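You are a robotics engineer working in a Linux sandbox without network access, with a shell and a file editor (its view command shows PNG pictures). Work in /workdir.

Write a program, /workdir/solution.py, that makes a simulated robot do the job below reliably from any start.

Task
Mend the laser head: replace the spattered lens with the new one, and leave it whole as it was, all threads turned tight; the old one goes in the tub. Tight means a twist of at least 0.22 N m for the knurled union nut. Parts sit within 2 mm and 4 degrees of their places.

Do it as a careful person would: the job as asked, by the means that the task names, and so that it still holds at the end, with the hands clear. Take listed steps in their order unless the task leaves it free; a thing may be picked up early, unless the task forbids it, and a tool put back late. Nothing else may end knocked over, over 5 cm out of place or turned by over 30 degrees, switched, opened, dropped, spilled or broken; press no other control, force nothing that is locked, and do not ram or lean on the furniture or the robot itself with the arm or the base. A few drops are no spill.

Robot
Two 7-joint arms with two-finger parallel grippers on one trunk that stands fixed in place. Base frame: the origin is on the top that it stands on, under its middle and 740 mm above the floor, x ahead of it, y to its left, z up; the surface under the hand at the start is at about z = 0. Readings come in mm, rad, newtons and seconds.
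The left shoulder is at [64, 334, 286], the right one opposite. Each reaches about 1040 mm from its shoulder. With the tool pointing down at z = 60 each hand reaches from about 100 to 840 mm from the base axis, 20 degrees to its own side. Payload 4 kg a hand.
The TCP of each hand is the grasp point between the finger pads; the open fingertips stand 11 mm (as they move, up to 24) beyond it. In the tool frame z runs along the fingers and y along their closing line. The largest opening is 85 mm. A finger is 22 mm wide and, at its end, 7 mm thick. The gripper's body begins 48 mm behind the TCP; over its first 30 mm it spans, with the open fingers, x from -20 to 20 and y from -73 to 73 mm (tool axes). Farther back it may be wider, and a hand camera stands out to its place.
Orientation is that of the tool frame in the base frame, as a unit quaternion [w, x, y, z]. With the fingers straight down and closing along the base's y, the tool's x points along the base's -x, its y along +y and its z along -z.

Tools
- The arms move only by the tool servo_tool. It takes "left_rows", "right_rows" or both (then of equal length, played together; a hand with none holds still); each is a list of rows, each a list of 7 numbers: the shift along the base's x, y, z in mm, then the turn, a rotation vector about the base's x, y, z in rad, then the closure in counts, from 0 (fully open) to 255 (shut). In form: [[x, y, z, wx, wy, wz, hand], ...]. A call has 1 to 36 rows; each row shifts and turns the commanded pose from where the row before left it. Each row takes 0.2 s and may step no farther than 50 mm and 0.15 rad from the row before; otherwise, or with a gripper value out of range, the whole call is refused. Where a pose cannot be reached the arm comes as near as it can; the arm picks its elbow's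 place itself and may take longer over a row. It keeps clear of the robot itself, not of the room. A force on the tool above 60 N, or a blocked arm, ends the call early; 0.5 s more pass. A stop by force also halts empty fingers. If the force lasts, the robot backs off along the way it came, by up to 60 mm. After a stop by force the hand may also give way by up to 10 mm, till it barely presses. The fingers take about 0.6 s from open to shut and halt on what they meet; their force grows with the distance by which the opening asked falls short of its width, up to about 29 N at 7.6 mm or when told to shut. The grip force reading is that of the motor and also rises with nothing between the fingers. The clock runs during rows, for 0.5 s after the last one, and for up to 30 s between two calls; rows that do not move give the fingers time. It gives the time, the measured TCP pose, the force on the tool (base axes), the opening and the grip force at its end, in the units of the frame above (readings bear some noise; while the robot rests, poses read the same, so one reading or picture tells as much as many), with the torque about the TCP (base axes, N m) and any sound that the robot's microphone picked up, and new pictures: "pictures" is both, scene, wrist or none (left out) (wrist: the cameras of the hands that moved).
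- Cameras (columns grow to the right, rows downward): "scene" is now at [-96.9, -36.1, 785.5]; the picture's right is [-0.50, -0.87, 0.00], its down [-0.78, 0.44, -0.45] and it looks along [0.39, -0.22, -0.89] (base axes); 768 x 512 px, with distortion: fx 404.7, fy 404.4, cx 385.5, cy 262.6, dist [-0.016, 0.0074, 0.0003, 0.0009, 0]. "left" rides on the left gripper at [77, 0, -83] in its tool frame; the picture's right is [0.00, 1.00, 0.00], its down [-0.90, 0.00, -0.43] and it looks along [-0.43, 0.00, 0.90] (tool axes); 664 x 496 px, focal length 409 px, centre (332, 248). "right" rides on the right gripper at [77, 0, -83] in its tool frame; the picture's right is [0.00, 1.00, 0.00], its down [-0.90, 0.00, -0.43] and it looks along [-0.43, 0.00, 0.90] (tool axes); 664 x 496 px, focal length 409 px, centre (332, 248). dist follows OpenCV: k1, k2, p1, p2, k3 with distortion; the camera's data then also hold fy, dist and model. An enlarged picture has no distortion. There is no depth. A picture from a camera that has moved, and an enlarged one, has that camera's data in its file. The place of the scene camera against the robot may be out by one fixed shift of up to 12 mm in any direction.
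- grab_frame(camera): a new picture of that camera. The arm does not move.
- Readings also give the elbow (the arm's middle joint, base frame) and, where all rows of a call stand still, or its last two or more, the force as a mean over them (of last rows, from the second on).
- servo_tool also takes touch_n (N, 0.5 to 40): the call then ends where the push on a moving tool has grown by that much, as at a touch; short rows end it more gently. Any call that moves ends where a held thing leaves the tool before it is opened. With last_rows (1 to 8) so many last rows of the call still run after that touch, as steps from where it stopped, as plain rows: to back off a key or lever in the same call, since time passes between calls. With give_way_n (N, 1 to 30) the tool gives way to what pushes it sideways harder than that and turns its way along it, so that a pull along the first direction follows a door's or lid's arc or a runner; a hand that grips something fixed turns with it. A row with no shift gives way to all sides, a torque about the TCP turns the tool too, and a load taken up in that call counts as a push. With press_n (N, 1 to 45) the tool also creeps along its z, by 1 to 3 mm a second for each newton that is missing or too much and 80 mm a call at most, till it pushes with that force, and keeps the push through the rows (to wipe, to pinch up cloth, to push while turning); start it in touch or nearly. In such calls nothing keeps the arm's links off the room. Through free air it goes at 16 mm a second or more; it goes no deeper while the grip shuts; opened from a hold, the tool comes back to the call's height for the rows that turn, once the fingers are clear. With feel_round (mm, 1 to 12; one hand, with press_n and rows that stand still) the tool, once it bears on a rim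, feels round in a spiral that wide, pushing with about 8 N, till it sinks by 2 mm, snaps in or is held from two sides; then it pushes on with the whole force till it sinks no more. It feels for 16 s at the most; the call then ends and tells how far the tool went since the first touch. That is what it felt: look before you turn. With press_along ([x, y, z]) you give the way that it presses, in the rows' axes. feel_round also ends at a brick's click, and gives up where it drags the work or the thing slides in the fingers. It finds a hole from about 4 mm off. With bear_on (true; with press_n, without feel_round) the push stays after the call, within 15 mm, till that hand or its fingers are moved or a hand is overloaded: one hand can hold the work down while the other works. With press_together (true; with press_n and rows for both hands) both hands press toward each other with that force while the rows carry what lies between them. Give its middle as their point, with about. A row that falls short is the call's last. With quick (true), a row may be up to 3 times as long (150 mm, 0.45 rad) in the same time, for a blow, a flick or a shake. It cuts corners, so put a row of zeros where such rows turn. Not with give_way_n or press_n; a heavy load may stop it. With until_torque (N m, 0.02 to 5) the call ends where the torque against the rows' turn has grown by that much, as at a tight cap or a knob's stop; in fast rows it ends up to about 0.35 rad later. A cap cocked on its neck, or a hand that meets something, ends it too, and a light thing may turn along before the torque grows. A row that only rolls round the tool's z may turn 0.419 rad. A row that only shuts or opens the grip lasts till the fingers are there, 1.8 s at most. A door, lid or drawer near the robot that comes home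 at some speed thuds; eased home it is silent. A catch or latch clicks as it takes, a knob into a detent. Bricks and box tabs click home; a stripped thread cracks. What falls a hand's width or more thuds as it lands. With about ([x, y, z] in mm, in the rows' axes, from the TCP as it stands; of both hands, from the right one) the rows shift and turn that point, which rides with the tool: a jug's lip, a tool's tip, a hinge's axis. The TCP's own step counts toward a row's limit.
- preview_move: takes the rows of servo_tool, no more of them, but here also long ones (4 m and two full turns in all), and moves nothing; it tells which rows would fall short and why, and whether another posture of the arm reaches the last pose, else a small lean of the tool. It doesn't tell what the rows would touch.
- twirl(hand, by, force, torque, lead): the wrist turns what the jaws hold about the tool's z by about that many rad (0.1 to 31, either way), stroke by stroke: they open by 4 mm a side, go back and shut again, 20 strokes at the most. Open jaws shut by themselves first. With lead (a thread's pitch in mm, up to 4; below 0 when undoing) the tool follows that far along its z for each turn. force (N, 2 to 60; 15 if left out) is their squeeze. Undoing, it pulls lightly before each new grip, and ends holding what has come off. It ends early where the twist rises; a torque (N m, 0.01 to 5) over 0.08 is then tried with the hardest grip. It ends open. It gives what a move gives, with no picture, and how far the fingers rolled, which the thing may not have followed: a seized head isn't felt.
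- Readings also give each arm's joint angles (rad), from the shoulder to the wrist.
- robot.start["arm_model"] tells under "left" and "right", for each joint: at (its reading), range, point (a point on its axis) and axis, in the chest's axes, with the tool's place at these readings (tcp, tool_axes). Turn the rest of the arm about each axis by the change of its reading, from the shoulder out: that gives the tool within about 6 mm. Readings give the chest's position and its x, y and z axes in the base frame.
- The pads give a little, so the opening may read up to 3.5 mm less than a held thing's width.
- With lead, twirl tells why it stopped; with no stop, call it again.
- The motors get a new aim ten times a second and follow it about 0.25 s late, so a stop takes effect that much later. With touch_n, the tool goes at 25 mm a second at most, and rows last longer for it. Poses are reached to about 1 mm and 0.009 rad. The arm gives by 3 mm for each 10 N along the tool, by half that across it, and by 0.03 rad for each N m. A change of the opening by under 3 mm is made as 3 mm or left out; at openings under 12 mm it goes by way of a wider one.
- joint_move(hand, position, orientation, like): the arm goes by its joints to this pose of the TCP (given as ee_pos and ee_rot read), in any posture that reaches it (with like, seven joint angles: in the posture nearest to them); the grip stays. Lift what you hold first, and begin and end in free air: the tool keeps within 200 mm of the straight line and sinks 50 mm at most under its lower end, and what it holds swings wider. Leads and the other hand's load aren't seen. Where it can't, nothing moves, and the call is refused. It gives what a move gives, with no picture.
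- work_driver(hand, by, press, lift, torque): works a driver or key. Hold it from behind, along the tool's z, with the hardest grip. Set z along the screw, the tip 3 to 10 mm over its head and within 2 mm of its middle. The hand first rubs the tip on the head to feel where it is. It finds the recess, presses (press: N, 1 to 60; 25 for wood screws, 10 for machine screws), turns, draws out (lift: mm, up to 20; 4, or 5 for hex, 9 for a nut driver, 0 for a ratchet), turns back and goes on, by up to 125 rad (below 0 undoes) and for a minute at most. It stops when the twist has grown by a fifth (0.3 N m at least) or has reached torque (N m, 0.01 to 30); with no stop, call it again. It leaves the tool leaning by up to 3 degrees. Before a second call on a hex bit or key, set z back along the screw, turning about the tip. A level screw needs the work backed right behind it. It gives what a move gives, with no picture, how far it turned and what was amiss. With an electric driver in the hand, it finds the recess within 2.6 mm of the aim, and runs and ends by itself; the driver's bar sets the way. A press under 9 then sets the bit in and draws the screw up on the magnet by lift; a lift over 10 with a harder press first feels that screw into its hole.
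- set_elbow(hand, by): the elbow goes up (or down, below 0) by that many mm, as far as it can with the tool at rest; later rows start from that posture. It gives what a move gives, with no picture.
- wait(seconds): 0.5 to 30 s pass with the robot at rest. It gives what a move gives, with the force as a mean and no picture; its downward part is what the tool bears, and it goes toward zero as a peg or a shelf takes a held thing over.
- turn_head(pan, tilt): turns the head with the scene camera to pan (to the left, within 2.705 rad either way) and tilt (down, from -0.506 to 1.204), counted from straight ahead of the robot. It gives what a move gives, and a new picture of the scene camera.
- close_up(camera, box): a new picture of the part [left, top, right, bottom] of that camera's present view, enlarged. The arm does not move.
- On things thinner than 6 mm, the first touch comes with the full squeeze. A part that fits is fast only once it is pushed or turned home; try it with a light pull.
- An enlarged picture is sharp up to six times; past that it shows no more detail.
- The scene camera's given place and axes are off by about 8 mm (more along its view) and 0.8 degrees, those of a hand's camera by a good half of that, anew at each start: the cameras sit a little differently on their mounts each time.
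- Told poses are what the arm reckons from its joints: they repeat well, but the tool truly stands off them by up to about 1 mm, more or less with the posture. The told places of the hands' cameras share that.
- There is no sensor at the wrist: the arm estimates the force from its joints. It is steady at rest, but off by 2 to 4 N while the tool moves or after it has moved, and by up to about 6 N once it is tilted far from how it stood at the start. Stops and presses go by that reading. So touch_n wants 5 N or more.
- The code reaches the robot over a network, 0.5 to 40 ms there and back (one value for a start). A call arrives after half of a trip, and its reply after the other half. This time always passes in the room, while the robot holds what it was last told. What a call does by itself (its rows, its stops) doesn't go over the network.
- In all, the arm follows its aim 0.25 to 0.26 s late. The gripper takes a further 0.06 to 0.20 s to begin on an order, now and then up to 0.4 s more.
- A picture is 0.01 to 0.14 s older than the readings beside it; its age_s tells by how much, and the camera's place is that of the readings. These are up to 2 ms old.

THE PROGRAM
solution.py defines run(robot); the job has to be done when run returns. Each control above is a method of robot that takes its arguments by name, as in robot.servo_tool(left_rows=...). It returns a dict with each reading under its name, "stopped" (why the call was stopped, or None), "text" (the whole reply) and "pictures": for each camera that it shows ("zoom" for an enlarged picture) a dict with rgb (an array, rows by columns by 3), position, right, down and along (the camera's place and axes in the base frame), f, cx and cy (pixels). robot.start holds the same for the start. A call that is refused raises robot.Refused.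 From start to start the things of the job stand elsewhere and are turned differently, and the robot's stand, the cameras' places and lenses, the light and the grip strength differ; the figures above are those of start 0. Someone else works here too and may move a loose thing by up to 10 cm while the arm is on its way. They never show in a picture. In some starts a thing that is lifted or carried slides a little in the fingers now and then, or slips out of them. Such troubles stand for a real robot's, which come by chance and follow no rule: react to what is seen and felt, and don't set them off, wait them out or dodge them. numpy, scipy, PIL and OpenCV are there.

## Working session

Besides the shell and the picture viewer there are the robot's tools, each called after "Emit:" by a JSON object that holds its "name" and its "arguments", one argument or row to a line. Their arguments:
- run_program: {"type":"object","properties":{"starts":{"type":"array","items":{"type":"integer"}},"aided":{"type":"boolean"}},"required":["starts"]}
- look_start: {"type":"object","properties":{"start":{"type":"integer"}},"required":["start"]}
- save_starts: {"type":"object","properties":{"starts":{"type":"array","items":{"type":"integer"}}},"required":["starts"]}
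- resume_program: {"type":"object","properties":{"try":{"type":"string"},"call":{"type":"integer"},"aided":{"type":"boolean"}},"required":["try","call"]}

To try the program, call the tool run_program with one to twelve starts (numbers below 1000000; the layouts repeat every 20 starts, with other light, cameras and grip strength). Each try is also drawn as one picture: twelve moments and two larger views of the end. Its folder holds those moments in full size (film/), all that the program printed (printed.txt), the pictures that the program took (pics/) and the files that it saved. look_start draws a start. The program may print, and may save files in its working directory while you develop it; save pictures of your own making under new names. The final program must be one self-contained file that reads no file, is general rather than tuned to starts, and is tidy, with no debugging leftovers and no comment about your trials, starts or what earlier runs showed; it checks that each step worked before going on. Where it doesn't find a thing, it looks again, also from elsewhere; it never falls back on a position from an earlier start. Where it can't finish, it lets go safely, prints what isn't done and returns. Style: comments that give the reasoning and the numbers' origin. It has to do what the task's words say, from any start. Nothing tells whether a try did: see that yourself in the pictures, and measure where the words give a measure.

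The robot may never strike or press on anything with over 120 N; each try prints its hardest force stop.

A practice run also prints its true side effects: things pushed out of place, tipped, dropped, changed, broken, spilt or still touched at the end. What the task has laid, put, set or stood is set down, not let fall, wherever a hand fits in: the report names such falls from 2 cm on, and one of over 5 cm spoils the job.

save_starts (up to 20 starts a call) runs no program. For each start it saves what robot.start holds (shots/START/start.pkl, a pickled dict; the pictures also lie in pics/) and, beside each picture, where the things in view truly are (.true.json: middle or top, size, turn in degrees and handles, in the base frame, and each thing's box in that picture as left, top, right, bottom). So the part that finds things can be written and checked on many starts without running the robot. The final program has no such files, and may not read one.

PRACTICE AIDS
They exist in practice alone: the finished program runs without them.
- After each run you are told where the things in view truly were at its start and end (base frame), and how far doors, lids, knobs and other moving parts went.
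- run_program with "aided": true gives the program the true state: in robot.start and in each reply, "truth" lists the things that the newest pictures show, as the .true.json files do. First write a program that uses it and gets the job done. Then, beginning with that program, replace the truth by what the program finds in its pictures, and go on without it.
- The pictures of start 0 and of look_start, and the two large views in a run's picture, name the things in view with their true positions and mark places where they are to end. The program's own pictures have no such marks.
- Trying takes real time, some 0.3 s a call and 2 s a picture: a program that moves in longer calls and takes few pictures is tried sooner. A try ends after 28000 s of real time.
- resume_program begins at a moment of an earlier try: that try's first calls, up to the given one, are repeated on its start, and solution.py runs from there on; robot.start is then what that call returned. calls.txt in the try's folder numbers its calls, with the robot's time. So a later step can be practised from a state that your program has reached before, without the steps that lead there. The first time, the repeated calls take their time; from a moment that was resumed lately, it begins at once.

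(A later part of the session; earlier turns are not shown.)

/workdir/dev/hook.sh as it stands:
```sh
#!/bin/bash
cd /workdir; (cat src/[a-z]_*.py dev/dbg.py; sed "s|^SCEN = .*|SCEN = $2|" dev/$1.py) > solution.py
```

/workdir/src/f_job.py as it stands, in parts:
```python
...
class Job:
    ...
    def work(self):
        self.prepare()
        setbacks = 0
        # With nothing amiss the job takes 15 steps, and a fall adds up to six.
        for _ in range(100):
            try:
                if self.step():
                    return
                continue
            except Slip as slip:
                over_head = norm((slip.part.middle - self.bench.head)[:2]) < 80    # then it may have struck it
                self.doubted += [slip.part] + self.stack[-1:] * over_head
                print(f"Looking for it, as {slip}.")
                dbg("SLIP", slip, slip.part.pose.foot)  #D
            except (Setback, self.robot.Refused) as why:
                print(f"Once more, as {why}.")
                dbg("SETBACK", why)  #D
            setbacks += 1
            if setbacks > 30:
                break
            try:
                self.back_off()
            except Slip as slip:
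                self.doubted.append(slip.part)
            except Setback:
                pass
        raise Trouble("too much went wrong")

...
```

Emit:
{"name": "resume_program", "arguments": {
  "try": "024_start3",
  "call": 176,
  "aided": true
}}

```text
start 3: the program ran to its end; ended at 612 s after 216 calls; force stops 0; side effects: none; picture: runs/035_start3/film.png
truly, at the start (base frame, mm): new lens middle [198.0, 261.0, 14.0], turned -21.0 degrees; welding nozzle middle [275.0, 100.0, 150.0], turned -90.0 degrees; knurled union nut middle [275.0, 100.0, 114.0], turned -90.0 degrees; used tub top [275.0, -85.0, 4.0], turned -90.0 degrees; laser head leaflet middle [486.0, 160.0, 133.0], turned -86.0 degrees; optics pad middle [232.0, 258.0, 3.0], turned -55.0 degrees; tub middle [275.0, -85.0, 16.0], turned -90.0 degrees
truly, at the end (base frame, mm): new lens middle [299.0, 402.0, 8.0], turned -168.0 degrees; welding nozzle middle [138.0, -86.0, 14.0], turned 11.0 degrees; knurled union nut middle [135.0, 94.0, 18.0], turned -69.0 degrees; spattered lens middle [275.0, -85.0, 12.0], turned -75.0 degrees; used tub top [275.0, -85.0, 4.0], turned -90.0 degrees
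Once more, as there is no way to set the new lens down.
Looking for it, as the new lens slipped out of the fingers.
Not done: the new lens is not in its place on the head; the nozzle is not in its place on the head; the union nut is not in its place on the head; the union nut is not tight.
```

```bash
cd /workdir && grep -v "judge\| pic " runs/035_start3/out.txt | cut -c1-220
```

```text
   0.0 #2 leaflet 174 120 4.0
 315.9 #4 best left 10.56 [204.35 257.94  31.54] -0.0 [-0.47  0.26 -0.84] 8
 321.3 #8 SEE new lens c [198.52 261.21  14.09] tilt 179.6 sure 0.81 ERR [0.5 0.2 0.1] true tilt 0
 321.3 #8 spare 9.09
 327.0 #13 GRIP new lens c [198.22 261.38  33.89] tilt 179.84 sure 0.71 ERR [0.2 0.4 0.9] true tilt 0
 327.0 #13    in hand [-1.84 -0.1  17.26] [30.97  0.12]
 327.0 #14 best left 46.44 [302.01 394.98  28.83] 2.27 [ 0.    0.84 -0.54] 31
 339.2 #19 GRIP new lens c [302.01 416.36  30.38] tilt 90.27 sure 0.66 ERR [0.  0.4 0.4] true tilt 90
 339.2 #19    in hand [-1.53  0.01 17.08] [30.63 -0.34]
 342.3 #21    stopped: stopped in row 9 (left hand): the force on the tool changed by as much as was asked; the commanded pose now lies on the row's line, as far a
 342.3 #21 set down new lens [301.97 408.5   17.95] [0. 1. 0.] 0.61
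 344.5 #24 SEE new lens c [306.83 416.02  18.67] tilt 90.5 sure 0.82 ERR [-0.2  0.   0.7] true tilt 90
 345.6 #25 elbow left -152.15 [197.9 -10.8 490. ]
 347.4 #26    raised [278.   62.  526.2] [-0.07  0.19  0.29]
 347.4 #27 best left 11.43 [306.84 432.74  33.81] 0.74 [-0.   -0.55 -0.84] 2
 353.2 #31 SEE new lens c [306.73 416.99  18.5 ] tilt 90.12 sure 0.69 ERR [-0.3  1.   0.5] true tilt 90
 353.2 #31 spare 8.05
 359.6 #36 GRIP new lens c [307.91 431.18  30.6 ] tilt 54.37 sure 0.42 ERR [-0.1 10.2  5.6] true tilt 81
 359.6 #36    in hand [ 7.35  0.39 27.11] [20.95  3.89]
 359.6 #36 SETBACK there is no way to set the new lens down
 362.7 #38 GRIP new lens c [306.46 423.93  39.93] tilt 92.48 sure 0.5 ERR [-0.5  2.9 -0.1] true tilt 81
 362.7 #38    in hand [ 0.74  0.57 33.35] [49.22 -5.71]
 362.7 #39 best left 44.83 [296.31 422.56  47.13] 1.1 [ 0.3  -0.4  -0.86] 26
 371.4 #44 GRIP new lens c [303.14 414.94  30.2 ] tilt 96.59 sure 0.74 ERR [-0.9  0.9  0.2] true tilt 83
 371.4 #44    in hand [-1.51  1.46 32.96] [51.99 -8.21]
 374.7 #46    stopped: stopped in row 8 (left hand): the force on the tool changed by as much as was asked; the commanded pose now lies on the row's line, as far a
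 374.7 #46 set down new lens [306.47 409.98  17.95] [-0.6  0.8  0. ] 0.36
 376.9 #49 SEE new lens c [302.25 415.8   18.33] tilt 89.5 sure 0.81 ERR [-0.7  0.8  0.3] true tilt 90
 378.1 #51 best left 11.59 [292.4  428.98  33.76] 1.16 [ 0.32 -0.43 -0.85] 3
 381.4 #55 SEE new lens c [301.93 416.09  18.36] tilt 90.04 sure 0.82 ERR [-1.1  1.1  0.4] true tilt 90
 381.4 #55 spare 7.93
 387.4 #60 GRIP new lens c [302.13 415.55  38.82] tilt 90.03 sure 0.64 ERR [-0.9  0.6  0.8] true tilt 90
 387.4 #60    in hand [-12.41  -0.09  25.95] [48.28 -0.1 ]
 387.4 #61 best left -5.66 [294.29 429.08  24.43] -2.32 [ 0.42 -0.73 -0.54] 28
 400.4 #66 GRIP new lens c [302.31 415.98  19.11] tilt 0.31 sure 0.7 ERR [-0.7 -0.   0.1] true tilt 180
 400.4 #66    in hand [-12.46  -0.1   26.06] [48.19 -0.05]
 403.6 #68    stopped: stopped in row 9 (left hand): the force on the tool changed by as much as was asked; the commanded pose now lies on the row's line, as far a
 403.6 #68 set down new lens [302. 416.   0.] [ 0. -0.  1.] 0.54
 405.8 #71 SEE new lens c [302.75 415.81   7.83] tilt 0.47 sure 0.76 ERR [-0.2  0.8 -0.2] true tilt 180
 405.8 #72 ROUND truth new lens [303. 415.   8.] 180
 407.1 #73 elbow left 212.82 [-66.1 700.1 441. ]
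 409.4 #74    raised [ 74.1 680.8 518. ] [-0.49 -0.13 -0.05]
 409.4 #75 best left 2.8 [302.75 415.81 300.  ] 0.8 [ 0.  0. -1.] 1
 415.1 #77 ROUGH new lens c [302.61 414.2    1.22] tilt 111.47 sure 0.38 ERR [-0.4 -0.8 -6.8] true tilt 180
 416.5 #79 best left 2.8 [302.61 414.2  130.  ] 0.8 [ 0.  0. -1.] 1
 421.4 #83 best left 2.8 [302.61 414.2  130.  ] -0.8 [ 0.  0. -1.] 1
 424.9 #85 INSPECT new lens c [302.61 415.69   7.78] tilt 179.71 sure 0.97 ERR [-0.4  0.7 -0.2] true tilt 180
 429.5 #86 elbow left 87.78 [110.9 443.  687.9]
 429.5 #87 best left 11.15 [305.23 425.14  28.63] 0.59 [-0.14 -0.52 -0.84] 14
 435.3 #91 SEE new lens c [302.7  416.12   7.9 ] tilt 179.48 sure 0.75 ERR [-0.3  1.1 -0.1] true tilt 180
 435.3 #91 spare 2.95
 441.4 #96 GRIP new lens c [302.55 416.07  27.61] tilt 179.46 sure 0.69 ERR [-0.4  1.1  0.6] true tilt 180
 441.4 #96    in hand [-1.39 -0.05 17.13] [30.89 -0.39]
 441.4 #96 elbow left 85.75 [209.  580.2 590. ]
 441.4 #97    preview: left hand would fall short: row 6, 7, 8, 9 (row 6: the arm would meet the robot's body; short by 130.0 mm and 0.471 rad; another posture of 
 441.4 #98    preview: left hand would fall short: row 6, 7, 8, 9 (row 6: the arm would meet the robot's body; short by 130.0 mm and 0.471 rad; another posture of 
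 441.4 #99    preview: left hand would fall short: row 8, 9, 10, 11 (row 8: the arm would meet the robot's body; short by 78.0 mm and 0.384 rad; another posture of
 441.4 #100    preview: left hand would fall short: row 9, 10, 11, 12 (row 9: the arm would meet the robot's body; short by 78.0 mm and 0.384 rad; another posture o
 441.4 #100 elbow left 85.75 [209.  580.2 590. ]
 441.4 #101 best left 63.73 [291.12 434.18  28.36] -2.34 [ 0.43 -0.72 -0.54] 32
 454.0 #106 GRIP new lens c [302.25 415.71  30.51] tilt 90.63 sure 0.81 ERR [-0.7  0.7  0.5] true tilt 91
 454.0 #106    in hand [-0.93 -0.04 17.17] [30.22 -0.11]
 457.2 #108    stopped: stopped in row 9 (left hand): the force on the tool changed by as much as was asked; the commanded pose now lies on the row's line, as far a
 457.2 #108 set down new lens [298.17 422.45  17.95] [ 0.51 -0.86  0.  ] 0.68
 459.2 #111 SEE new lens c [306.24 418.82  18.4 ] tilt 90.55 sure 0.96 ERR [-0.8  0.8  0.4] true tilt 90
 460.5 #112 elbow left 279.87 [-147.  692.  344.]
 464.0 #113    raised [ 79.  679.1 520.2] [-0.41 -0.1  -0.24]
 464.0 #114 best left 3.5 [306.33 418.67  36.56] -1.36 [-0.    0.01 -1.  ] 14
 468.2 #118 SEE new lens c [307.01 418.03  18.71] tilt 89.98 sure 0.98 ERR [0.  0.  0.7] true tilt 90
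 468.2 #118 spare 13.71
 474.1 #123 GRIP new lens c [307.79 418.48  39.17] tilt 90.13 sure 0.99 ERR [-0.2 -0.5  1.2] true tilt 90
 474.1 #123    in hand [-7.32 -0.05 17.59] [57.3  -0.04]
 474.1 #124 best left 45.42 [302.18 415.79  35.58] 1.77 [-0.  0. -1.] 52
 481.3 #125    stopped: stopped in row 21 (left hand): the held thing left the tool; the commanded pose is now the measured one
 481.3 #125 SLIP the new lens slipped out of the fingers [303.63 409.63  58.45]
 481.3 #125 elbow left -111.48 [242.1 276.  661. ]
 485.1 #128 elbow left -106.69 [192.9 264.1 679.9]
 485.1 #129 best left 2.8 [303.75 417.13 300.  ] 0.8 [ 0.  0. -1.] 1
 487.3 #131 ROUGH new lens c [297.65 400.83   6.88] tilt 10.05 sure 0.82 ERR [-1.4 -1.2 -1.1] true tilt 0
 489.2 #132 elbow left 99.74 [ -0.9 417.  693.1]
 489.2 #133 best left 2.8 [297.65 400.83 130.  ] 0.8 [ 0.  0. -1.] 1
 494.3 #136 elbow left -82.33 [158.1 275.  691. ]
 494.3 #137 best left 2.8 [297.65 400.83 130.  ] -0.8 [ 0.  0. -1.] 1
 497.8 #139 INSPECT new lens c [298.62 401.99   7.92] tilt 0.14 sure 0.95 ERR [-0.4 -0.  -0.1] true tilt 0
 497.8 #140 ROUND truth new lens [299. 402.   8.] 0
 501.9 #142 best left 2.18 [144.36 -17.59  49.05] 0.1 [ 0.   -0.01 -1.  ] 15
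 506.0 #146 SEE nozzle c [143.98 -17.93  41.14] tilt 0.33 sure 0.72 ERR [-0.   1.1 -0.9] true tilt 0
 506.0 #146 spare 25.07
 512.7 #151 GRIP nozzle c [144.13 -18.08  62.68] tilt 0.16 sure 0.85 ERR [ 0.1 -0.1  0.7] true tilt 0
 512.7 #151    in hand [-0.03 -0.03 49.12] [ 0.26 -0.05]
 532.5 #158 elbow left -135.85 [ 17.9 -41.9 478.9]
 534.5 #159    raised [112.1 -13.  524.3] [0.07 0.28 0.35]
 534.5 #160 best left 2.8 [209.83  33.43 300.  ] 0.8 [ 0.  0. -1.] 1
 539.9 #162 ROUGH nozzle c [205.66  19.46   9.74] tilt 99.44 sure 0.68 ERR [-0.3 -0.5 -3.3] true tilt 100
 541.0 #164 best left 2.8 [205.66  19.46 130.  ] 0.8 [ 0.  0. -1.] 1
 545.1 #168 best left 2.8 [205.66  19.46 130.  ] -0.8 [ 0.  0. -1.] 1
 548.6 #170 INSPECT nozzle c [206.85  19.77  13.7 ] tilt 101.07 sure 0.77 ERR [ 0.8 -0.2  0.7] true tilt 100
 548.6 #171 ROUND truth nozzle [206.  20.  13.] 100
 553.3 #172 elbow left 75.5 [193.2 231.1 673.2]
 553.3 #173 best left 2.43 [206.85  19.77  51.75] -0.43 [ 0.  0. -1.] 15
 559.6 #177    stopped: stopped in row 13 (left hand): the force on the tool changed by as much as was asked; the commanded pose now lies on the row's line, as far 
 559.6 #177 drag nozzle [-38.89 -38.89   0.  ] [207.8  19.2  47.1] [ 1.8 -0.4  1.5] True
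 562.9 #178 MOVED welding nozzle [206.  20.  13.] [168.  -7.  14.] 99 hand [207.8  19.2  47.1]
 562.9 #178 dragged [168.4 -18.5  44.9] [3.  2.  5.6]
 563.6 #180 ROUND truth nozzle [169.  -7.  14.] 100
 565.3 #181 elbow left 63.88 [185.  152.1 646.1]
 565.3 #182 best left 2.8 [206.85  19.77 300.  ] 0.8 [ 0.  0. -1.] 1
 568.2 #184 ROUGH nozzle c [167.72  -7.53   7.53] tilt 98.19 sure 0.71 ERR [-1.3 -0.5 -6.5] true tilt 100
 569.4 #186 best left 2.8 [167.72  -7.53 130.  ] 0.8 [ 0.  0. -1.] 1
 573.7 #190 best left 2.8 [167.72  -7.53 130.  ] -0.8 [ 0.  0. -1.] 1
 577.2 #192 INSPECT nozzle c [169.96  -7.05  13.96] tilt 100.94 sure 0.76 ERR [ 1. -0. -0.] true tilt 100
 581.2 #193 elbow left 97.37 [202.9 210.  663. ]
 581.2 #194 best left 2.75 [170.56  -2.58  34.09] -0.43 [ 0.    0.02 -1.  ] 6
 584.1 #198 SEE nozzle c [170.09  -6.79  12.59] tilt 100.73 sure 0.79 ERR [ 1.1  0.2 -1.4] true tilt 100
 584.1 #198 spare 8.31
 591.1 #203 GRIP nozzle c [170.26  -6.94  33.01] tilt 100.72 sure 0.77 ERR [ 1.3  1.1 -1. ] true tilt 100
 591.1 #203    in hand [-36.02  -0.23  10.54] [56.48  0.04]
 591.1 #203 elbow left 79.92 [207.2 143.9 633.1]
 591.1 #204 best left 43.05 [137.15 -79.45  31.18] 0.35 [-0.  0. -1.] 51
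 601.1 #209 GRIP nozzle c [139.84 -83.89  24.26] tilt 99.65 sure 0.86 ERR [ 0.8  1.1 -0.7] true tilt 99
 601.1 #209    in hand [-35.88  -0.14  10.57] [56.53  0.01]
 604.3 #211    stopped: stopped in row 9 (left hand): the force on the tool changed by as much as was asked; the commanded pose now lies on the row's line, as far a
 604.3 #211 set down nozzle [119.33 -48.14  20.68] [ 0.49 -0.85 -0.17] 0.11
 606.7 #214 SEE nozzle c [138.98 -85.59  12.47] tilt 100.8 sure 0.83 ERR [ 1.   0.4 -1.5] true tilt 100
 606.7 #214 elbow left 60.49 [162.  130.9 642.2]
 611.8 #216 DONE ['the new lens is not in its place on the head', 'the nozzle is not in its place on the head', 'the union nut is not in its place on the head', 'the union nut is not tight']
```

```bash
cd /workdir && dev/hook.sh x8 "('024_start3',176,[('nozzle',(20,200,24),1.57,1.1),('union nut',(0,200,30),0.0,1.12),('nozzle',(-20,220,24),0.0,1.1),('union nut',(0,220,30),1.0,1.12),('new lens',(0,200,19),0.5,1.12),('nozzle',(0,220,24),-1.0,1.1)])" && sed -i 's/if setbacks > 30:/if setbacks > 7:/' solution.py
```

```text
(no output)
```

Emit:
{"name": "resume_program", "arguments": {
  "try": "024_start3",
  "call": 176,
  "aided": true
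}}

```text
start 3: the program ran to its end; ended at 456 s after 361 calls; force stops 0; side effects: none; picture: runs/036_start3/film.png
truly, at the start (base frame, mm): new lens middle [198.0, 261.0, 14.0], turned -21.0 degrees; welding nozzle middle [275.0, 100.0, 150.0], turned -90.0 degrees; knurled union nut middle [275.0, 100.0, 114.0], turned -90.0 degrees; used tub top [275.0, -85.0, 4.0], turned -90.0 degrees; laser head leaflet middle [486.0, 160.0, 133.0], turned -86.0 degrees; optics pad middle [232.0, 258.0, 3.0], turned -55.0 degrees; tub middle [275.0, -85.0, 16.0], turned -90.0 degrees
truly, at the end (base frame, mm): new lens middle [197.0, 261.0, 14.0], turned -21.0 degrees; welding nozzle middle [139.0, -84.0, 42.0], turned 157.0 degrees; knurled union nut middle [135.0, 94.0, 18.0], turned -69.0 degrees; spattered lens middle [275.0, -85.0, 12.0], turned -75.0 degrees; used tub top [275.0, -85.0, 4.0], turned -90.0 degrees; tub middle [275.0, -85.0, 16.0], turned -90.0 degrees
Once more, as the left arm did not get where it should.
Once more, as the left arm did not get where it should.
Once more, as the left arm did not get where it should.
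Once more, as the left arm did not get where it should.
Once more, as the left arm did not get where it should.
Once more, as the left arm did not get where it should.
Once more, as the left arm did not get where it should.
Once more, as the left arm did not get where it should.
While clearing up, the left arm did not get where it should.
Not done: the new lens is not in its place on the head; the nozzle is not in its place on the head; the union nut is not in its place on the head; the union nut is not tight.
```

```bash
cd /workdir && grep -v "judge\| pic \|elbow\|raised\|stopped: stopped in row . (left hand): the force\|ROUGH\|best left 2.8" runs/036_start3/out.txt | cut -c1-170
```

```text
   0.0 #2 leaflet 174 120 4.0
 316.4 #4 best left 2.18 [144.36 -17.59  49.05] 0.1 [ 0.   -0.01 -1.  ] 15
 319.7 #8 SEE nozzle c [144.38 -17.78  41.11] tilt 0.33 sure 0.69 ERR [ 0.4  1.2 -0.9] true tilt 0
 319.7 #8 spare 25.04
 326.5 #13 GRIP nozzle c [145.06 -19.06  62.52] tilt 0.18 sure 0.88 ERR [ 1.1 -0.1  0.5] true tilt 0
 326.5 #13    in hand [ 0.17 -0.01 48.88] [ 0.53 -0.09]
 339.5 #16    stopped: stopped in row 13 (left hand): the force on the tool changed by as much as was asked; the commanded pose now lies on the row's line, as far 
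 343.5 #20 ROUND dropped nozzle at [ 20. 200.  24.] -> [ 17.71 132.64  14.  ] 100
 359.0 #32 INSPECT nozzle c [293.34 232.85  13.38] tilt 100.83 sure 0.71 ERR [ 0.3 -0.2 -0.6] true tilt 100
 363.4 #34 best left 4.27 [293.38 237.39  33.5 ] 1.98 [ 0.    0.02 -1.  ] 7
 371.3 #38 SEE nozzle c [293.4  233.05  13.03] tilt 99.82 sure 0.64 ERR [ 0.4  0.1 -1. ] true tilt 100
 371.3 #38 spare 8.86
 378.4 #43 GRIP nozzle c [293.54 232.77  33.35] tilt 99.56 sure 0.65 ERR [ 0.5 -0.2  0.3] true tilt 100
 378.4 #43    in hand [36.32  0.01 12.78] [-56.55  -0.08]
 378.4 #44 best left 45.22 [144.32 -81.56  33.14] 1.91 [ 0.01  0.   -1.  ] 50
 387.7 #49 GRIP nozzle c [139.82 -84.29  25.02] tilt 99.5 sure 0.64 ERR [-0.2 -0.3 -1. ] true tilt 99
 387.7 #49    in hand [36.22 -0.17 13.41] [-56.62   0.19]
 391.1 #51    stopped: stopped in row 10 (left hand): the force on the tool changed by as much as was asked; the commanded pose now lies on the row's line, as far 
 391.1 #51 set down nozzle [175.88 -63.36  20.68] [-0.85 -0.49 -0.17] 0.03
 393.7 #54 SEE nozzle c [140.42 -85.51  13.23] tilt 99.73 sure 0.67 ERR [ 0.4  0.5 -0.8] true tilt 100
 394.9 #56 best left 13.96 [133.43 -89.43  28.24] -0.85 [ 0.59  0.33 -0.74] 2
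 403.4 #60 SEE nozzle c [140.74 -85.53  13.92] tilt 99.6 sure 0.69 ERR [ 0.7  0.5 -0.1] true tilt 100
 403.4 #60 spare 3.3
 410.2 #65 GRIP nozzle c [142.12 -84.13  33.78] tilt 99.46 sure 0.55 ERR [ 2.1  0.9 -0.2] true tilt 100
 410.2 #65    in hand [-32.31   0.03  40.37] [48.2 -0.4]
 410.2 #66 best left -8.26 [125.9  -92.56  49.  ] 2.38 [ 0.73  0.43 -0.54] 24
 422.4 #71 GRIP nozzle c [140.6  -84.08  55.63] tilt 0.58 sure 0.57 ERR [ 0.6 -0.1 -0.4] true tilt 1
 422.4 #71    in hand [-31.53  -0.03  39.66] [48.44 -0.07]
 426.6 #73    stopped: stopped in row 10 (left hand): the force on the tool changed by as much as was asked; the commanded pose now lies on the row's line, as far 
 426.6 #73 set down nozzle [140. -84.   0.] [0. 0. 1.] -0.43
 429.0 #76 SEE nozzle c [140.6  -83.81  40.99] tilt 0.67 sure 0.67 ERR [ 1.6  0.2 -1. ] true tilt 0
 429.0 #76 ROUND ok nozzle 85.5
 430.2 #78    preview: left hand would fall short: row 2 (row 2: the arm would meet the robot's body; short by 51.0 mm and 0.0 rad; another posture of the arm reac
 430.2 #79    preview: left hand would fall short: row 2, 3 (row 2: the arm would meet the robot's body; short by 61.0 mm and 0.0 rad; another posture of the arm r
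 430.2 #80    preview: left hand would fall short: row 2 (row 2: the arm would meet the robot's body; short by 61.0 mm and 0.0 rad; another posture of the arm reac
 430.2 #81    preview: left hand would fall short: row 2 (row 2: the arm would meet the robot's body; short by 61.0 mm and 0.0 rad; another posture of the arm reac
 430.2 #82    preview: left hand would fall short: row 2, 3 (row 2: the arm would meet the robot's body; short by 51.0 mm and 0.0 rad; another posture of the arm r
 430.2 #83    preview: left hand would fall short: row 2, 3 (row 2: the arm would meet the robot's body; short by 61.0 mm and 0.0 rad; another posture of the arm r
 430.2 #84    preview: left hand would fall short: row 2 (row 2: the arm would meet the robot's body; short by 61.0 mm and 0.0 rad; another posture of the arm reac
 430.2 #85    preview: left hand would fall short: row 2 (row 2: the arm would meet the robot's body; short by 61.0 mm and 0.0 rad; another posture of the arm reac
 430.2 #86    preview: left hand would fall short: row 2 (row 2: the arm would meet the robot's body; short by 51.0 mm and 0.0 rad; another posture of the arm reac
 430.2 #87    preview: left hand would fall short: row 2 (row 2: the arm would meet the robot's body; short by 61.0 mm and 0.0 rad; another posture of the arm reac
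 430.2 #88    preview: left hand would fall short: row 2 (row 2: the arm would meet the robot's body; short by 61.0 mm and 0.0 rad; another posture of the arm reac
 430.2 #89    preview: left hand would fall short: row 2 (row 2: the arm would meet the robot's body; short by 61.0 mm and 0.0 rad; another posture of the arm reac
 430.2 #90    preview: left hand would fall short: row 2 (row 2: the arm would meet the robot's body; short by 51.0 mm and 0.0 rad; another posture of the arm reac
 430.2 #91    preview: left hand would fall short: row 2 (row 2: the arm would meet the robot's body; short by 61.0 mm and 0.0 rad; another posture of the arm reac
 430.2 #92    preview: left hand would fall short: row 2 (row 2: the arm would meet the robot's body; short by 61.0 mm and 0.0 rad; another posture of the arm reac
 430.2 #93    preview: left hand would fall short: row 2 (row 2: the arm would meet the robot's body; short by 61.0 mm and 0.0 rad; another posture of the arm reac
 430.2 #94    preview: left hand would fall short: row 2 (row 2: the arm would meet the robot's body; short by 51.0 mm and 0.0 rad; another posture of the arm reac
 430.2 #95    preview: left hand would fall short: row 2 (row 2: the arm would meet the robot's body; short by 61.0 mm and 0.0 rad; another posture of the arm reac
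 430.2 #96    preview: left hand would fall short: row 2 (row 2: the arm would meet the robot's body; short by 61.0 mm and 0.0 rad; another posture of the arm reac
 430.2 #97    preview: left hand would fall short: row 2 (row 2: the arm would meet the robot's body; short by 61.0 mm and 0.0 rad; another posture of the arm reac
 430.2 #98    preview: left hand would fall short: row 2, 3 (row 2: the arm would meet the robot's body; short by 61.0 mm and 0.0 rad; another posture of the arm r
 430.2 #99    preview: left hand would fall short: row 2 (row 2: the arm would meet the robot's body; short by 61.0 mm and 0.0 rad; another posture of the arm reac
 430.2 #100    preview: left hand would fall short: row 2 (row 2: the arm would meet the robot's body; short by 61.0 mm and 0.0 rad; another posture of the arm reac
 430.2 #101    preview: left hand would fall short: row 2 (row 2: the arm would meet the robot's body; short by 61.0 mm and 0.0 rad; another posture of the arm reac
 430.2 #102    preview: left hand would fall short: row 2 (row 2: the arm would meet the robot's body; short by 61.0 mm and 0.0 rad; another posture of the arm reac
 430.2 #103    preview: left hand would fall short: row 2 (row 2: the arm would meet the robot's body; short by 61.0 mm and 0.0 rad; another posture of the arm reac
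 430.2 #104    preview: left hand would fall short: row 2, 3 (row 2: the arm would meet the robot's body; short by 61.0 mm and 0.0 rad; another posture of the arm r
 430.2 #105    preview: left hand would fall short: row 2 (row 2: the arm would meet the robot's body; short by 61.0 mm and 0.0 rad; another posture of the arm reac
 430.2 #106    preview: left hand would fall short: row 2 (row 2: the arm would meet the robot's body; short by 61.0 mm and 0.0 rad; another posture of the arm reac
 430.2 #107    preview: left hand would fall short: row 2, 4, 5, 6, 7, 8, 9 (row 2: the arm would meet the robot's body; short by 51.0 mm and 0.0 rad; another postu
 430.2 #108    preview: left hand would fall short: row 2, 4, 5, 6, 7, 8, 9 (row 2: the arm would meet the robot's body; short by 61.0 mm and 0.0 rad; another postu
 430.2 #109    preview: left hand would fall short: row 2 (row 2: the arm would meet the robot's body; short by 61.0 mm and 0.0 rad; another posture of the arm reac
 430.2 #110    preview: left hand would fall short: row 2 (row 2: the arm would meet the robot's body; short by 61.0 mm and 0.0 rad; another posture of the arm reac
 433.4 #111    q left [ 1.76  0.96 -0.36  1.07  0.81  2.05 -2.62] [  1.9  -8.9 528. ] [74.8, -122.4, 238.5] 24 ["left hand out of reach, approached as far as the arm can:
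 433.4 #111 SETBACK the left arm did not get where it should
 434.2 #113    preview: left hand would fall short: row 1 (row 1: the arm would meet the robot's body; short by 51.0 mm and 0.0 rad; another posture of the arm reac
 434.2 #114    preview: left hand would fall short: row 1, 2 (row 1: the arm would meet the robot's body; short by 62.0 mm and 0.0 rad; another posture of the arm r
 434.2 #115    preview: left hand would fall short: row 1 (row 1: the arm would meet the robot's body; short by 62.0 mm and 0.0 rad; another posture of the arm reac
 434.2 #116    preview: left hand would fall short: row 1 (row 1: the arm would meet the robot's body; short by 62.0 mm and 0.0 rad; another posture of the arm reac
 434.2 #117    preview: left hand would fall short: row 1, 2 (row 1: the arm would meet the robot's body; short by 51.0 mm and 0.0 rad; another posture of the arm r
 434.2 #118    preview: left hand would fall short: row 1, 2 (row 1: the arm would meet the robot's body; short by 62.0 mm and 0.0 rad; another posture of the arm r
 434.2 #119    preview: left hand would fall short: row 1 (row 1: the arm would meet the robot's body; short by 62.0 mm and 0.0 rad; another posture of the arm reac
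 434.2 #120    preview: left hand would fall short: row 1 (row 1: the arm would meet the robot's body; short by 62.0 mm and 0.0 rad; another posture of the arm reac
 434.2 #121    preview: left hand would fall short: row 1 (row 1: the arm would meet the robot's body; short by 51.0 mm and 0.0 rad; another posture of the arm reac
 434.2 #122    preview: left hand would fall short: row 1 (row 1: the arm would meet the robot's body; short by 62.0 mm and 0.0 rad; another posture of the arm reac
 434.2 #123    preview: left hand would fall short: row 1 (row 1: the arm would meet the robot's body; short by 62.0 mm and 0.0 rad; another posture of the arm reac
 434.2 #124    preview: left hand would fall short: row 1 (row 1: the arm would meet the robot's body; short by 62.0 mm and 0.0 rad; another posture of the arm reac
 434.2 #125    preview: left hand would fall short: row 1 (row 1: the arm would meet the robot's body; short by 51.0 mm and 0.0 rad; another posture of the arm reac
 434.2 #126    preview: left hand would fall short: row 1 (row 1: the arm would meet the robot's body; short by 62.0 mm and 0.0 rad; another posture of the arm reac
 434.2 #127    preview: left hand would fall short: row 1 (row 1: the arm would meet the robot's body; short by 62.0 mm and 0.0 rad; another posture of the arm reac
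 434.2 #128    preview: left hand would fall short: row 1 (row 1: the arm would meet the robot's body; short by 62.0 mm and 0.0 rad; another posture of the arm reac
 434.2 #129    preview: left hand would fall short: row 1 (row 1: the arm would meet the robot's body; short by 51.0 mm and 0.0 rad; another posture of the arm reac
 434.2 #130    preview: left hand would fall short: row 1 (row 1: the arm would meet the robot's body; short by 62.0 mm and 0.0 rad; another posture of the arm reac
 434.2 #131    preview: left hand would fall short: row 1 (row 1: the arm would meet the robot's body; short by 62.0 mm and 0.0 rad; another posture of the arm reac
 434.2 #132    preview: left hand would fall short: row 1 (row 1: the arm would meet the robot's body; short by 62.0 mm and 0.0 rad; another posture of the arm reac
 434.2 #133    preview: left hand would fall short: row 1, 2 (row 1: the arm would meet the robot's body; short by 62.0 mm and 0.0 rad; another posture of the arm r
 434.2 #134    preview: left hand would fall short: row 1 (row 1: the arm would meet the robot's body; short by 62.0 mm and 0.0 rad; another posture of the arm reac
 434.2 #135    preview: left hand would fall short: row 1 (row 1: the arm would meet the robot's body; short by 62.0 mm and 0.0 rad; another posture of the arm reac
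 434.2 #136    preview: left hand would fall short: row 1 (row 1: the arm would meet the robot's body; short by 62.0 mm and 0.0 rad; another posture of the arm reac
 434.2 #137    preview: left hand would fall short: row 1 (row 1: the arm would meet the robot's body; short by 62.0 mm and 0.0 rad; another posture of the arm reac
 434.2 #138    preview: left hand would fall short: row 1 (row 1: the arm would meet the robot's body; short by 62.0 mm and 0.0 rad; another posture of the arm reac
 434.2 #139    preview: left hand would fall short: row 1, 2 (row 1: the arm would meet the robot's body; short by 62.0 mm and 0.0 rad; another posture of the arm r
 434.2 #140    preview: left hand would fall short: row 1 (row 1: the arm would meet the robot's body; short by 62.0 mm and 0.0 rad; another posture of the arm reac
 434.2 #141    preview: left hand would fall short: row 1 (row 1: the arm would meet the robot's body; short by 62.0 mm and 0.0 rad; another posture of the arm reac
 434.2 #142    preview: left hand would fall short: row 1, 3, 4, 5, 6, 7, 8 (row 1: the arm would meet the robot's body; short by 51.0 mm and 0.0 rad; another postu
 434.2 #143    preview: left hand would fall short: row 1, 3, 4, 5, 6, 7, 8 (row 1: the arm would meet the robot's body; short by 62.0 mm and 0.0 rad; another postu
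 434.2 #144    preview: left hand would fall short: row 1 (row 1: the arm would meet the robot's body; short by 62.0 mm and 0.0 rad; another posture of the arm reac
 434.2 #145    preview: left hand would fall short: row 1 (row 1: the arm would meet the robot's body; short by 62.0 mm and 0.0 rad; another posture of the arm reac
 436.5 #146    q left [ 1.76  0.96 -0.36  1.07  0.81  2.05 -2.62] [  0.9  -9.9 527.1] [74.8, -122.5, 237.9] 21 ["left hand out of reach, approached as far as the arm can:
 436.5 #146 SETBACK the left arm did not get where it should
 437.4 #148    preview: left hand would fall short: row 1 (row 1: the arm would meet the robot's body; short by 52.0 mm and 0.0 rad; another posture of the arm reac
 437.4 #149    preview: left hand would fall short: row 1 (row 1: the arm would meet the robot's body; short by 62.0 mm and 0.0 rad; another posture of the arm reac
 437.4 #150    preview: left hand would fall short: row 1 (row 1: the arm would meet the robot's body; short by 62.0 mm and 0.0 rad; another posture of the arm reac
 437.4 #151    preview: left hand would fall short: row 1 (row 1: the arm would meet the robot's body; short by 62.0 mm and 0.0 rad; another posture of the arm reac
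 437.4 #152    preview: left hand would fall short: row 1, 2 (row 1: the arm would meet the robot's body; short by 52.0 mm and 0.0 rad; another posture of the arm r
 437.4 #153    preview: left hand would fall short: row 1, 2 (row 1: the arm would meet the robot's body; short by 62.0 mm and 0.0 rad; another posture of the arm r
 437.4 #154    preview: left hand would fall short: row 1 (row 1: the arm would meet the robot's body; short by 62.0 mm and 0.0 rad; another posture of the arm reac
< truncated lines 110-227 >
... 1: the arm would meet the robot's body; short by 62.0 mm and 0.0 rad; another posture of the arm reac
 446.7 #273    preview: left hand would fall short: row 1, 2 (row 1: the arm would meet the robot's body; short by 62.0 mm and 0.0 rad; another posture of the arm r
 446.7 #274    preview: left hand would fall short: row 1 (row 1: the arm would meet the robot's body; short by 62.0 mm and 0.0 rad; another posture of the arm reac
 446.7 #275    preview: left hand would fall short: row 1 (row 1: the arm would meet the robot's body; short by 62.0 mm and 0.0 rad; another posture of the arm reac
 446.7 #276    preview: left hand would fall short: row 1 (row 1: the arm would meet the robot's body; short by 62.0 mm and 0.0 rad; another posture of the arm reac
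 446.7 #277    preview: left hand would fall short: row 1 (row 1: the arm would meet the robot's body; short by 62.0 mm and 0.0 rad; another posture of the arm reac
 446.7 #278    preview: left hand would fall short: row 1 (row 1: the arm would meet the robot's body; short by 62.0 mm and 0.0 rad; another posture of the arm reac
 446.7 #279    preview: left hand would fall short: row 1, 2 (row 1: the arm would meet the robot's body; short by 62.0 mm and 0.0 rad; another posture of the arm r
 446.7 #280    preview: left hand would fall short: row 1 (row 1: the arm would meet the robot's body; short by 62.0 mm and 0.0 rad; another posture of the arm reac
 446.7 #281    preview: left hand would fall short: row 1 (row 1: the arm would meet the robot's body; short by 62.0 mm and 0.0 rad; another posture of the arm reac
 446.7 #282    preview: left hand would fall short: row 1, 3, 4, 5, 6, 7, 8 (row 1: the arm would meet the robot's body; short by 52.0 mm and 0.0 rad; another postu
 446.7 #283    preview: left hand would fall short: row 1, 3, 4, 5, 6, 7, 8 (row 1: the arm would meet the robot's body; short by 62.0 mm and 0.0 rad; another postu
 446.7 #284    preview: left hand would fall short: row 1 (row 1: the arm would meet the robot's body; short by 62.0 mm and 0.0 rad; another posture of the arm reac
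 446.7 #285    preview: left hand would fall short: row 1 (row 1: the arm would meet the robot's body; short by 62.0 mm and 0.0 rad; another posture of the arm reac
 449.0 #286    q left [ 1.76  0.96 -0.36  1.07  0.81  2.05 -2.62] [  0.9  -9.9 527.1] [74.8, -122.5, 237.9] 21 ["left hand out of reach, approached as far as the arm can:
 449.0 #286 SETBACK the left arm did not get where it should
 449.8 #288    preview: left hand would fall short: row 1 (row 1: the arm would meet the robot's body; short by 52.0 mm and 0.0 rad; another posture of the arm reac
 449.8 #289    preview: left hand would fall short: row 1 (row 1: the arm would meet the robot's body; short by 62.0 mm and 0.0 rad; another posture of the arm reac
 449.8 #290    preview: left hand would fall short: row 1 (row 1: the arm would meet the robot's body; short by 62.0 mm and 0.0 rad; another posture of the arm reac
 449.8 #291    preview: left hand would fall short: row 1 (row 1: the arm would meet the robot's body; short by 62.0 mm and 0.0 rad; another posture of the arm reac
 449.8 #292    preview: left hand would fall short: row 1, 2 (row 1: the arm would meet the robot's body; short by 52.0 mm and 0.0 rad; another posture of the arm r
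 449.8 #293    preview: left hand would fall short: row 1, 2 (row 1: the arm would meet the robot's body; short by 62.0 mm and 0.0 rad; another posture of the arm r
 449.8 #294    preview: left hand would fall short: row 1 (row 1: the arm would meet the robot's body; short by 62.0 mm and 0.0 rad; another posture of the arm reac
 449.8 #295    preview: left hand would fall short: row 1 (row 1: the arm would meet the robot's body; short by 62.0 mm and 0.0 rad; another posture of the arm reac
 449.8 #296    preview: left hand would fall short: row 1 (row 1: the arm would meet the robot's body; short by 52.0 mm and 0.0 rad; another posture of the arm reac
 449.8 #297    preview: left hand would fall short: row 1 (row 1: the arm would meet the robot's body; short by 62.0 mm and 0.0 rad; another posture of the arm reac
 449.8 #298    preview: left hand would fall short: row 1 (row 1: the arm would meet the robot's body; short by 62.0 mm and 0.0 rad; another posture of the arm reac
 449.8 #299    preview: left hand would fall short: row 1 (row 1: the arm would meet the robot's body; short by 62.0 mm and 0.0 rad; another posture of the arm reac
 449.8 #300    preview: left hand would fall short: row 1 (row 1: the arm would meet the robot's body; short by 52.0 mm and 0.0 rad; another posture of the arm reac
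 449.8 #301    preview: left hand would fall short: row 1 (row 1: the arm would meet the robot's body; short by 62.0 mm and 0.0 rad; another posture of the arm reac
 449.8 #302    preview: left hand would fall short: row 1 (row 1: the arm would meet the robot's body; short by 62.0 mm and 0.0 rad; another posture of the arm reac
 449.8 #303    preview: left hand would fall short: row 1 (row 1: the arm would meet the robot's body; short by 62.0 mm and 0.0 rad; another posture of the arm reac
 449.8 #304    preview: left hand would fall short: row 1 (row 1: the arm would meet the robot's body; short by 52.0 mm and 0.0 rad; another posture of the arm reac
 449.8 #305    preview: left hand would fall short: row 1 (row 1: the arm would meet the robot's body; short by 62.0 mm and 0.0 rad; another posture of the arm reac
 449.8 #306    preview: left hand would fall short: row 1 (row 1: the arm would meet the robot's body; short by 62.0 mm and 0.0 rad; another posture of the arm reac
 449.8 #307    preview: left hand would fall short: row 1 (row 1: the arm would meet the robot's body; short by 62.0 mm and 0.0 rad; another posture of the arm reac
 449.8 #308    preview: left hand would fall short: row 1, 2 (row 1: the arm would meet the robot's body; short by 62.0 mm and 0.0 rad; another posture of the arm r
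 449.8 #309    preview: left hand would fall short: row 1 (row 1: the arm would meet the robot's body; short by 62.0 mm and 0.0 rad; another posture of the arm reac
 449.8 #310    preview: left hand would fall short: row 1 (row 1: the arm would meet the robot's body; short by 62.0 mm and 0.0 rad; another posture of the arm reac
 449.8 #311    preview: left hand would fall short: row 1 (row 1: the arm would meet the robot's body; short by 62.0 mm and 0.0 rad; another posture of the arm reac
 449.8 #312    preview: left hand would fall short: row 1 (row 1: the arm would meet the robot's body; short by 62.0 mm and 0.0 rad; another posture of the arm reac
 449.8 #313    preview: left hand would fall short: row 1 (row 1: the arm would meet the robot's body; short by 62.0 mm and 0.0 rad; another posture of the arm reac
 449.8 #314    preview: left hand would fall short: row 1, 2 (row 1: the arm would meet the robot's body; short by 62.0 mm and 0.0 rad; another posture of the arm r
 449.8 #315    preview: left hand would fall short: row 1 (row 1: the arm would meet the robot's body; short by 62.0 mm and 0.0 rad; another posture of the arm reac
 449.8 #316    preview: left hand would fall short: row 1 (row 1: the arm would meet the robot's body; short by 62.0 mm and 0.0 rad; another posture of the arm reac
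 449.8 #317    preview: left hand would fall short: row 1, 3, 4, 5, 6, 7, 8 (row 1: the arm would meet the robot's body; short by 52.0 mm and 0.0 rad; another postu
 449.8 #318    preview: left hand would fall short: row 1, 3, 4, 5, 6, 7, 8 (row 1: the arm would meet the robot's body; short by 62.0 mm and 0.0 rad; another postu
 449.8 #319    preview: left hand would fall short: row 1 (row 1: the arm would meet the robot's body; short by 62.0 mm and 0.0 rad; another posture of the arm reac
 449.8 #320    preview: left hand would fall short: row 1 (row 1: the arm would meet the robot's body; short by 62.0 mm and 0.0 rad; another posture of the arm reac
 452.1 #321    q left [ 1.76  0.96 -0.36  1.07  0.81  2.05 -2.62] [  0.9  -9.9 527.1] [74.8, -122.5, 237.9] 21 ["left hand out of reach, approached as far as the arm can:
 452.1 #321 SETBACK the left arm did not get where it should
 452.9 #323    preview: left hand would fall short: row 1 (row 1: the arm would meet the robot's body; short by 52.0 mm and 0.0 rad; another posture of the arm reac
 452.9 #324    preview: left hand would fall short: row 1 (row 1: the arm would meet the robot's body; short by 62.0 mm and 0.0 rad; another posture of the arm reac
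 452.9 #325    preview: left hand would fall short: row 1 (row 1: the arm would meet the robot's body; short by 62.0 mm and 0.0 rad; another posture of the arm reac
 452.9 #326    preview: left hand would fall short: row 1 (row 1: the arm would meet the robot's body; short by 62.0 mm and 0.0 rad; another posture of the arm reac
 452.9 #327    preview: left hand would fall short: row 1, 2 (row 1: the arm would meet the robot's body; short by 52.0 mm and 0.0 rad; another posture of the arm r
 452.9 #328    preview: left hand would fall short: row 1, 2 (row 1: the arm would meet the robot's body; short by 62.0 mm and 0.0 rad; another posture of the arm r
 452.9 #329    preview: left hand would fall short: row 1 (row 1: the arm would meet the robot's body; short by 62.0 mm and 0.0 rad; another posture of the arm reac
 452.9 #330    preview: left hand would fall short: row 1 (row 1: the arm would meet the robot's body; short by 62.0 mm and 0.0 rad; another posture of the arm reac
 452.9 #331    preview: left hand would fall short: row 1 (row 1: the arm would meet the robot's body; short by 52.0 mm and 0.0 rad; another posture of the arm reac
 452.9 #332    preview: left hand would fall short: row 1 (row 1: the arm would meet the robot's body; short by 62.0 mm and 0.0 rad; another posture of the arm reac
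 452.9 #333    preview: left hand would fall short: row 1 (row 1: the arm would meet the robot's body; short by 62.0 mm and 0.0 rad; another posture of the arm reac
 452.9 #334    preview: left hand would fall short: row 1 (row 1: the arm would meet the robot's body; short by 62.0 mm and 0.0 rad; another posture of the arm reac
 452.9 #335    preview: left hand would fall short: row 1 (row 1: the arm would meet the robot's body; short by 52.0 mm and 0.0 rad; another posture of the arm reac
 452.9 #336    preview: left hand would fall short: row 1 (row 1: the arm would meet the robot's body; short by 62.0 mm and 0.0 rad; another posture of the arm reac
 452.9 #337    preview: left hand would fall short: row 1 (row 1: the arm would meet the robot's body; short by 62.0 mm and 0.0 rad; another posture of the arm reac
 452.9 #338    preview: left hand would fall short: row 1 (row 1: the arm would meet the robot's body; short by 62.0 mm and 0.0 rad; another posture of the arm reac
 452.9 #339    preview: left hand would fall short: row 1 (row 1: the arm would meet the robot's body; short by 52.0 mm and 0.0 rad; another posture of the arm reac
 452.9 #340    preview: left hand would fall short: row 1 (row 1: the arm would meet the robot's body; short by 62.0 mm and 0.0 rad; another posture of the arm reac
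 452.9 #341    preview: left hand would fall short: row 1 (row 1: the arm would meet the robot's body; short by 62.0 mm and 0.0 rad; another posture of the arm reac
 452.9 #342    preview: left hand would fall short: row 1 (row 1: the arm would meet the robot's body; short by 62.0 mm and 0.0 rad; another posture of the arm reac
 452.9 #343    preview: left hand would fall short: row 1, 2 (row 1: the arm would meet the robot's body; short by 62.0 mm and 0.0 rad; another posture of the arm r
 452.9 #344    preview: left hand would fall short: row 1 (row 1: the arm would meet the robot's body; short by 62.0 mm and 0.0 rad; another posture of the arm reac
 452.9 #345    preview: left hand would fall short: row 1 (row 1: the arm would meet the robot's body; short by 62.0 mm and 0.0 rad; another posture of the arm reac
 452.9 #346    preview: left hand would fall short: row 1 (row 1: the arm would meet the robot's body; short by 62.0 mm and 0.0 rad; another posture of the arm reac
 452.9 #347    preview: left hand would fall short: row 1 (row 1: the arm would meet the robot's body; short by 62.0 mm and 0.0 rad; another posture of the arm reac
 452.9 #348    preview: left hand would fall short: row 1 (row 1: the arm would meet the robot's body; short by 62.0 mm and 0.0 rad; another posture of the arm reac
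 452.9 #349    preview: left hand would fall short: row 1, 2 (row 1: the arm would meet the robot's body; short by 62.0 mm and 0.0 rad; another posture of the arm r
 452.9 #350    preview: left hand would fall short: row 1 (row 1: the arm would meet the robot's body; short by 62.0 mm and 0.0 rad; another posture of the arm reac
 452.9 #351    preview: left hand would fall short: row 1 (row 1: the arm would meet the robot's body; short by 62.0 mm and 0.0 rad; another posture of the arm reac
 452.9 #352    preview: left hand would fall short: row 1, 3, 4, 5, 6, 7, 8 (row 1: the arm would meet the robot's body; short by 52.0 mm and 0.0 rad; another postu
 452.9 #353    preview: left hand would fall short: row 1, 3, 4, 5, 6, 7, 8 (row 1: the arm would meet the robot's body; short by 62.0 mm and 0.0 rad; another postu
 452.9 #354    preview: left hand would fall short: row 1 (row 1: the arm would meet the robot's body; short by 62.0 mm and 0.0 rad; another posture of the arm reac
 452.9 #355    preview: left hand would fall short: row 1 (row 1: the arm would meet the robot's body; short by 62.0 mm and 0.0 rad; another posture of the arm reac
 455.2 #356    q left [ 1.76  0.96 -0.36  1.07  0.81  2.05 -2.62] [  0.9  -9.9 527.1] [74.8, -122.5, 237.9] 21 ["left hand out of reach, approached as far as the arm can:
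 455.2 #356 SETBACK the left arm did not get where it should
 455.2 #356 TROUBLE too much went wrong
 455.2 #357    preview: left hand would fall short: row 1, 3, 4, 5, 6, 7, 8 (row 1: the arm would meet the robot's body; short by 52.0 mm and 0.0 rad; another postu
 455.2 #358    preview: left hand would fall short: row 1, 3, 4, 5, 6, 7, 8 (row 1: the arm would meet the robot's body; short by 62.0 mm and 0.0 rad; another postu
 455.2 #359    preview: left hand would fall short: row 1 (row 1: the arm would meet the robot's body; short by 62.0 mm and 0.0 rad; another posture of the arm reac
 455.2 #360    preview: left hand would fall short: row 1 (row 1: the arm would meet the robot's body; short by 62.0 mm and 0.0 rad; another posture of the arm reac
 456.2 #361    q left [ 1.76  0.96 -0.36  1.07  0.81  2.05 -2.62] [  0.9  -9.9 527.1] [74.8, -122.5, 237.9] 21 ["left hand out of reach, approached as far as the arm can:
 456.2 #361 DONE ['the new lens is not in its place on the head', 'the nozzle is not in its place on the head', 'the union nut is not in its place on the head', 'the unio
```

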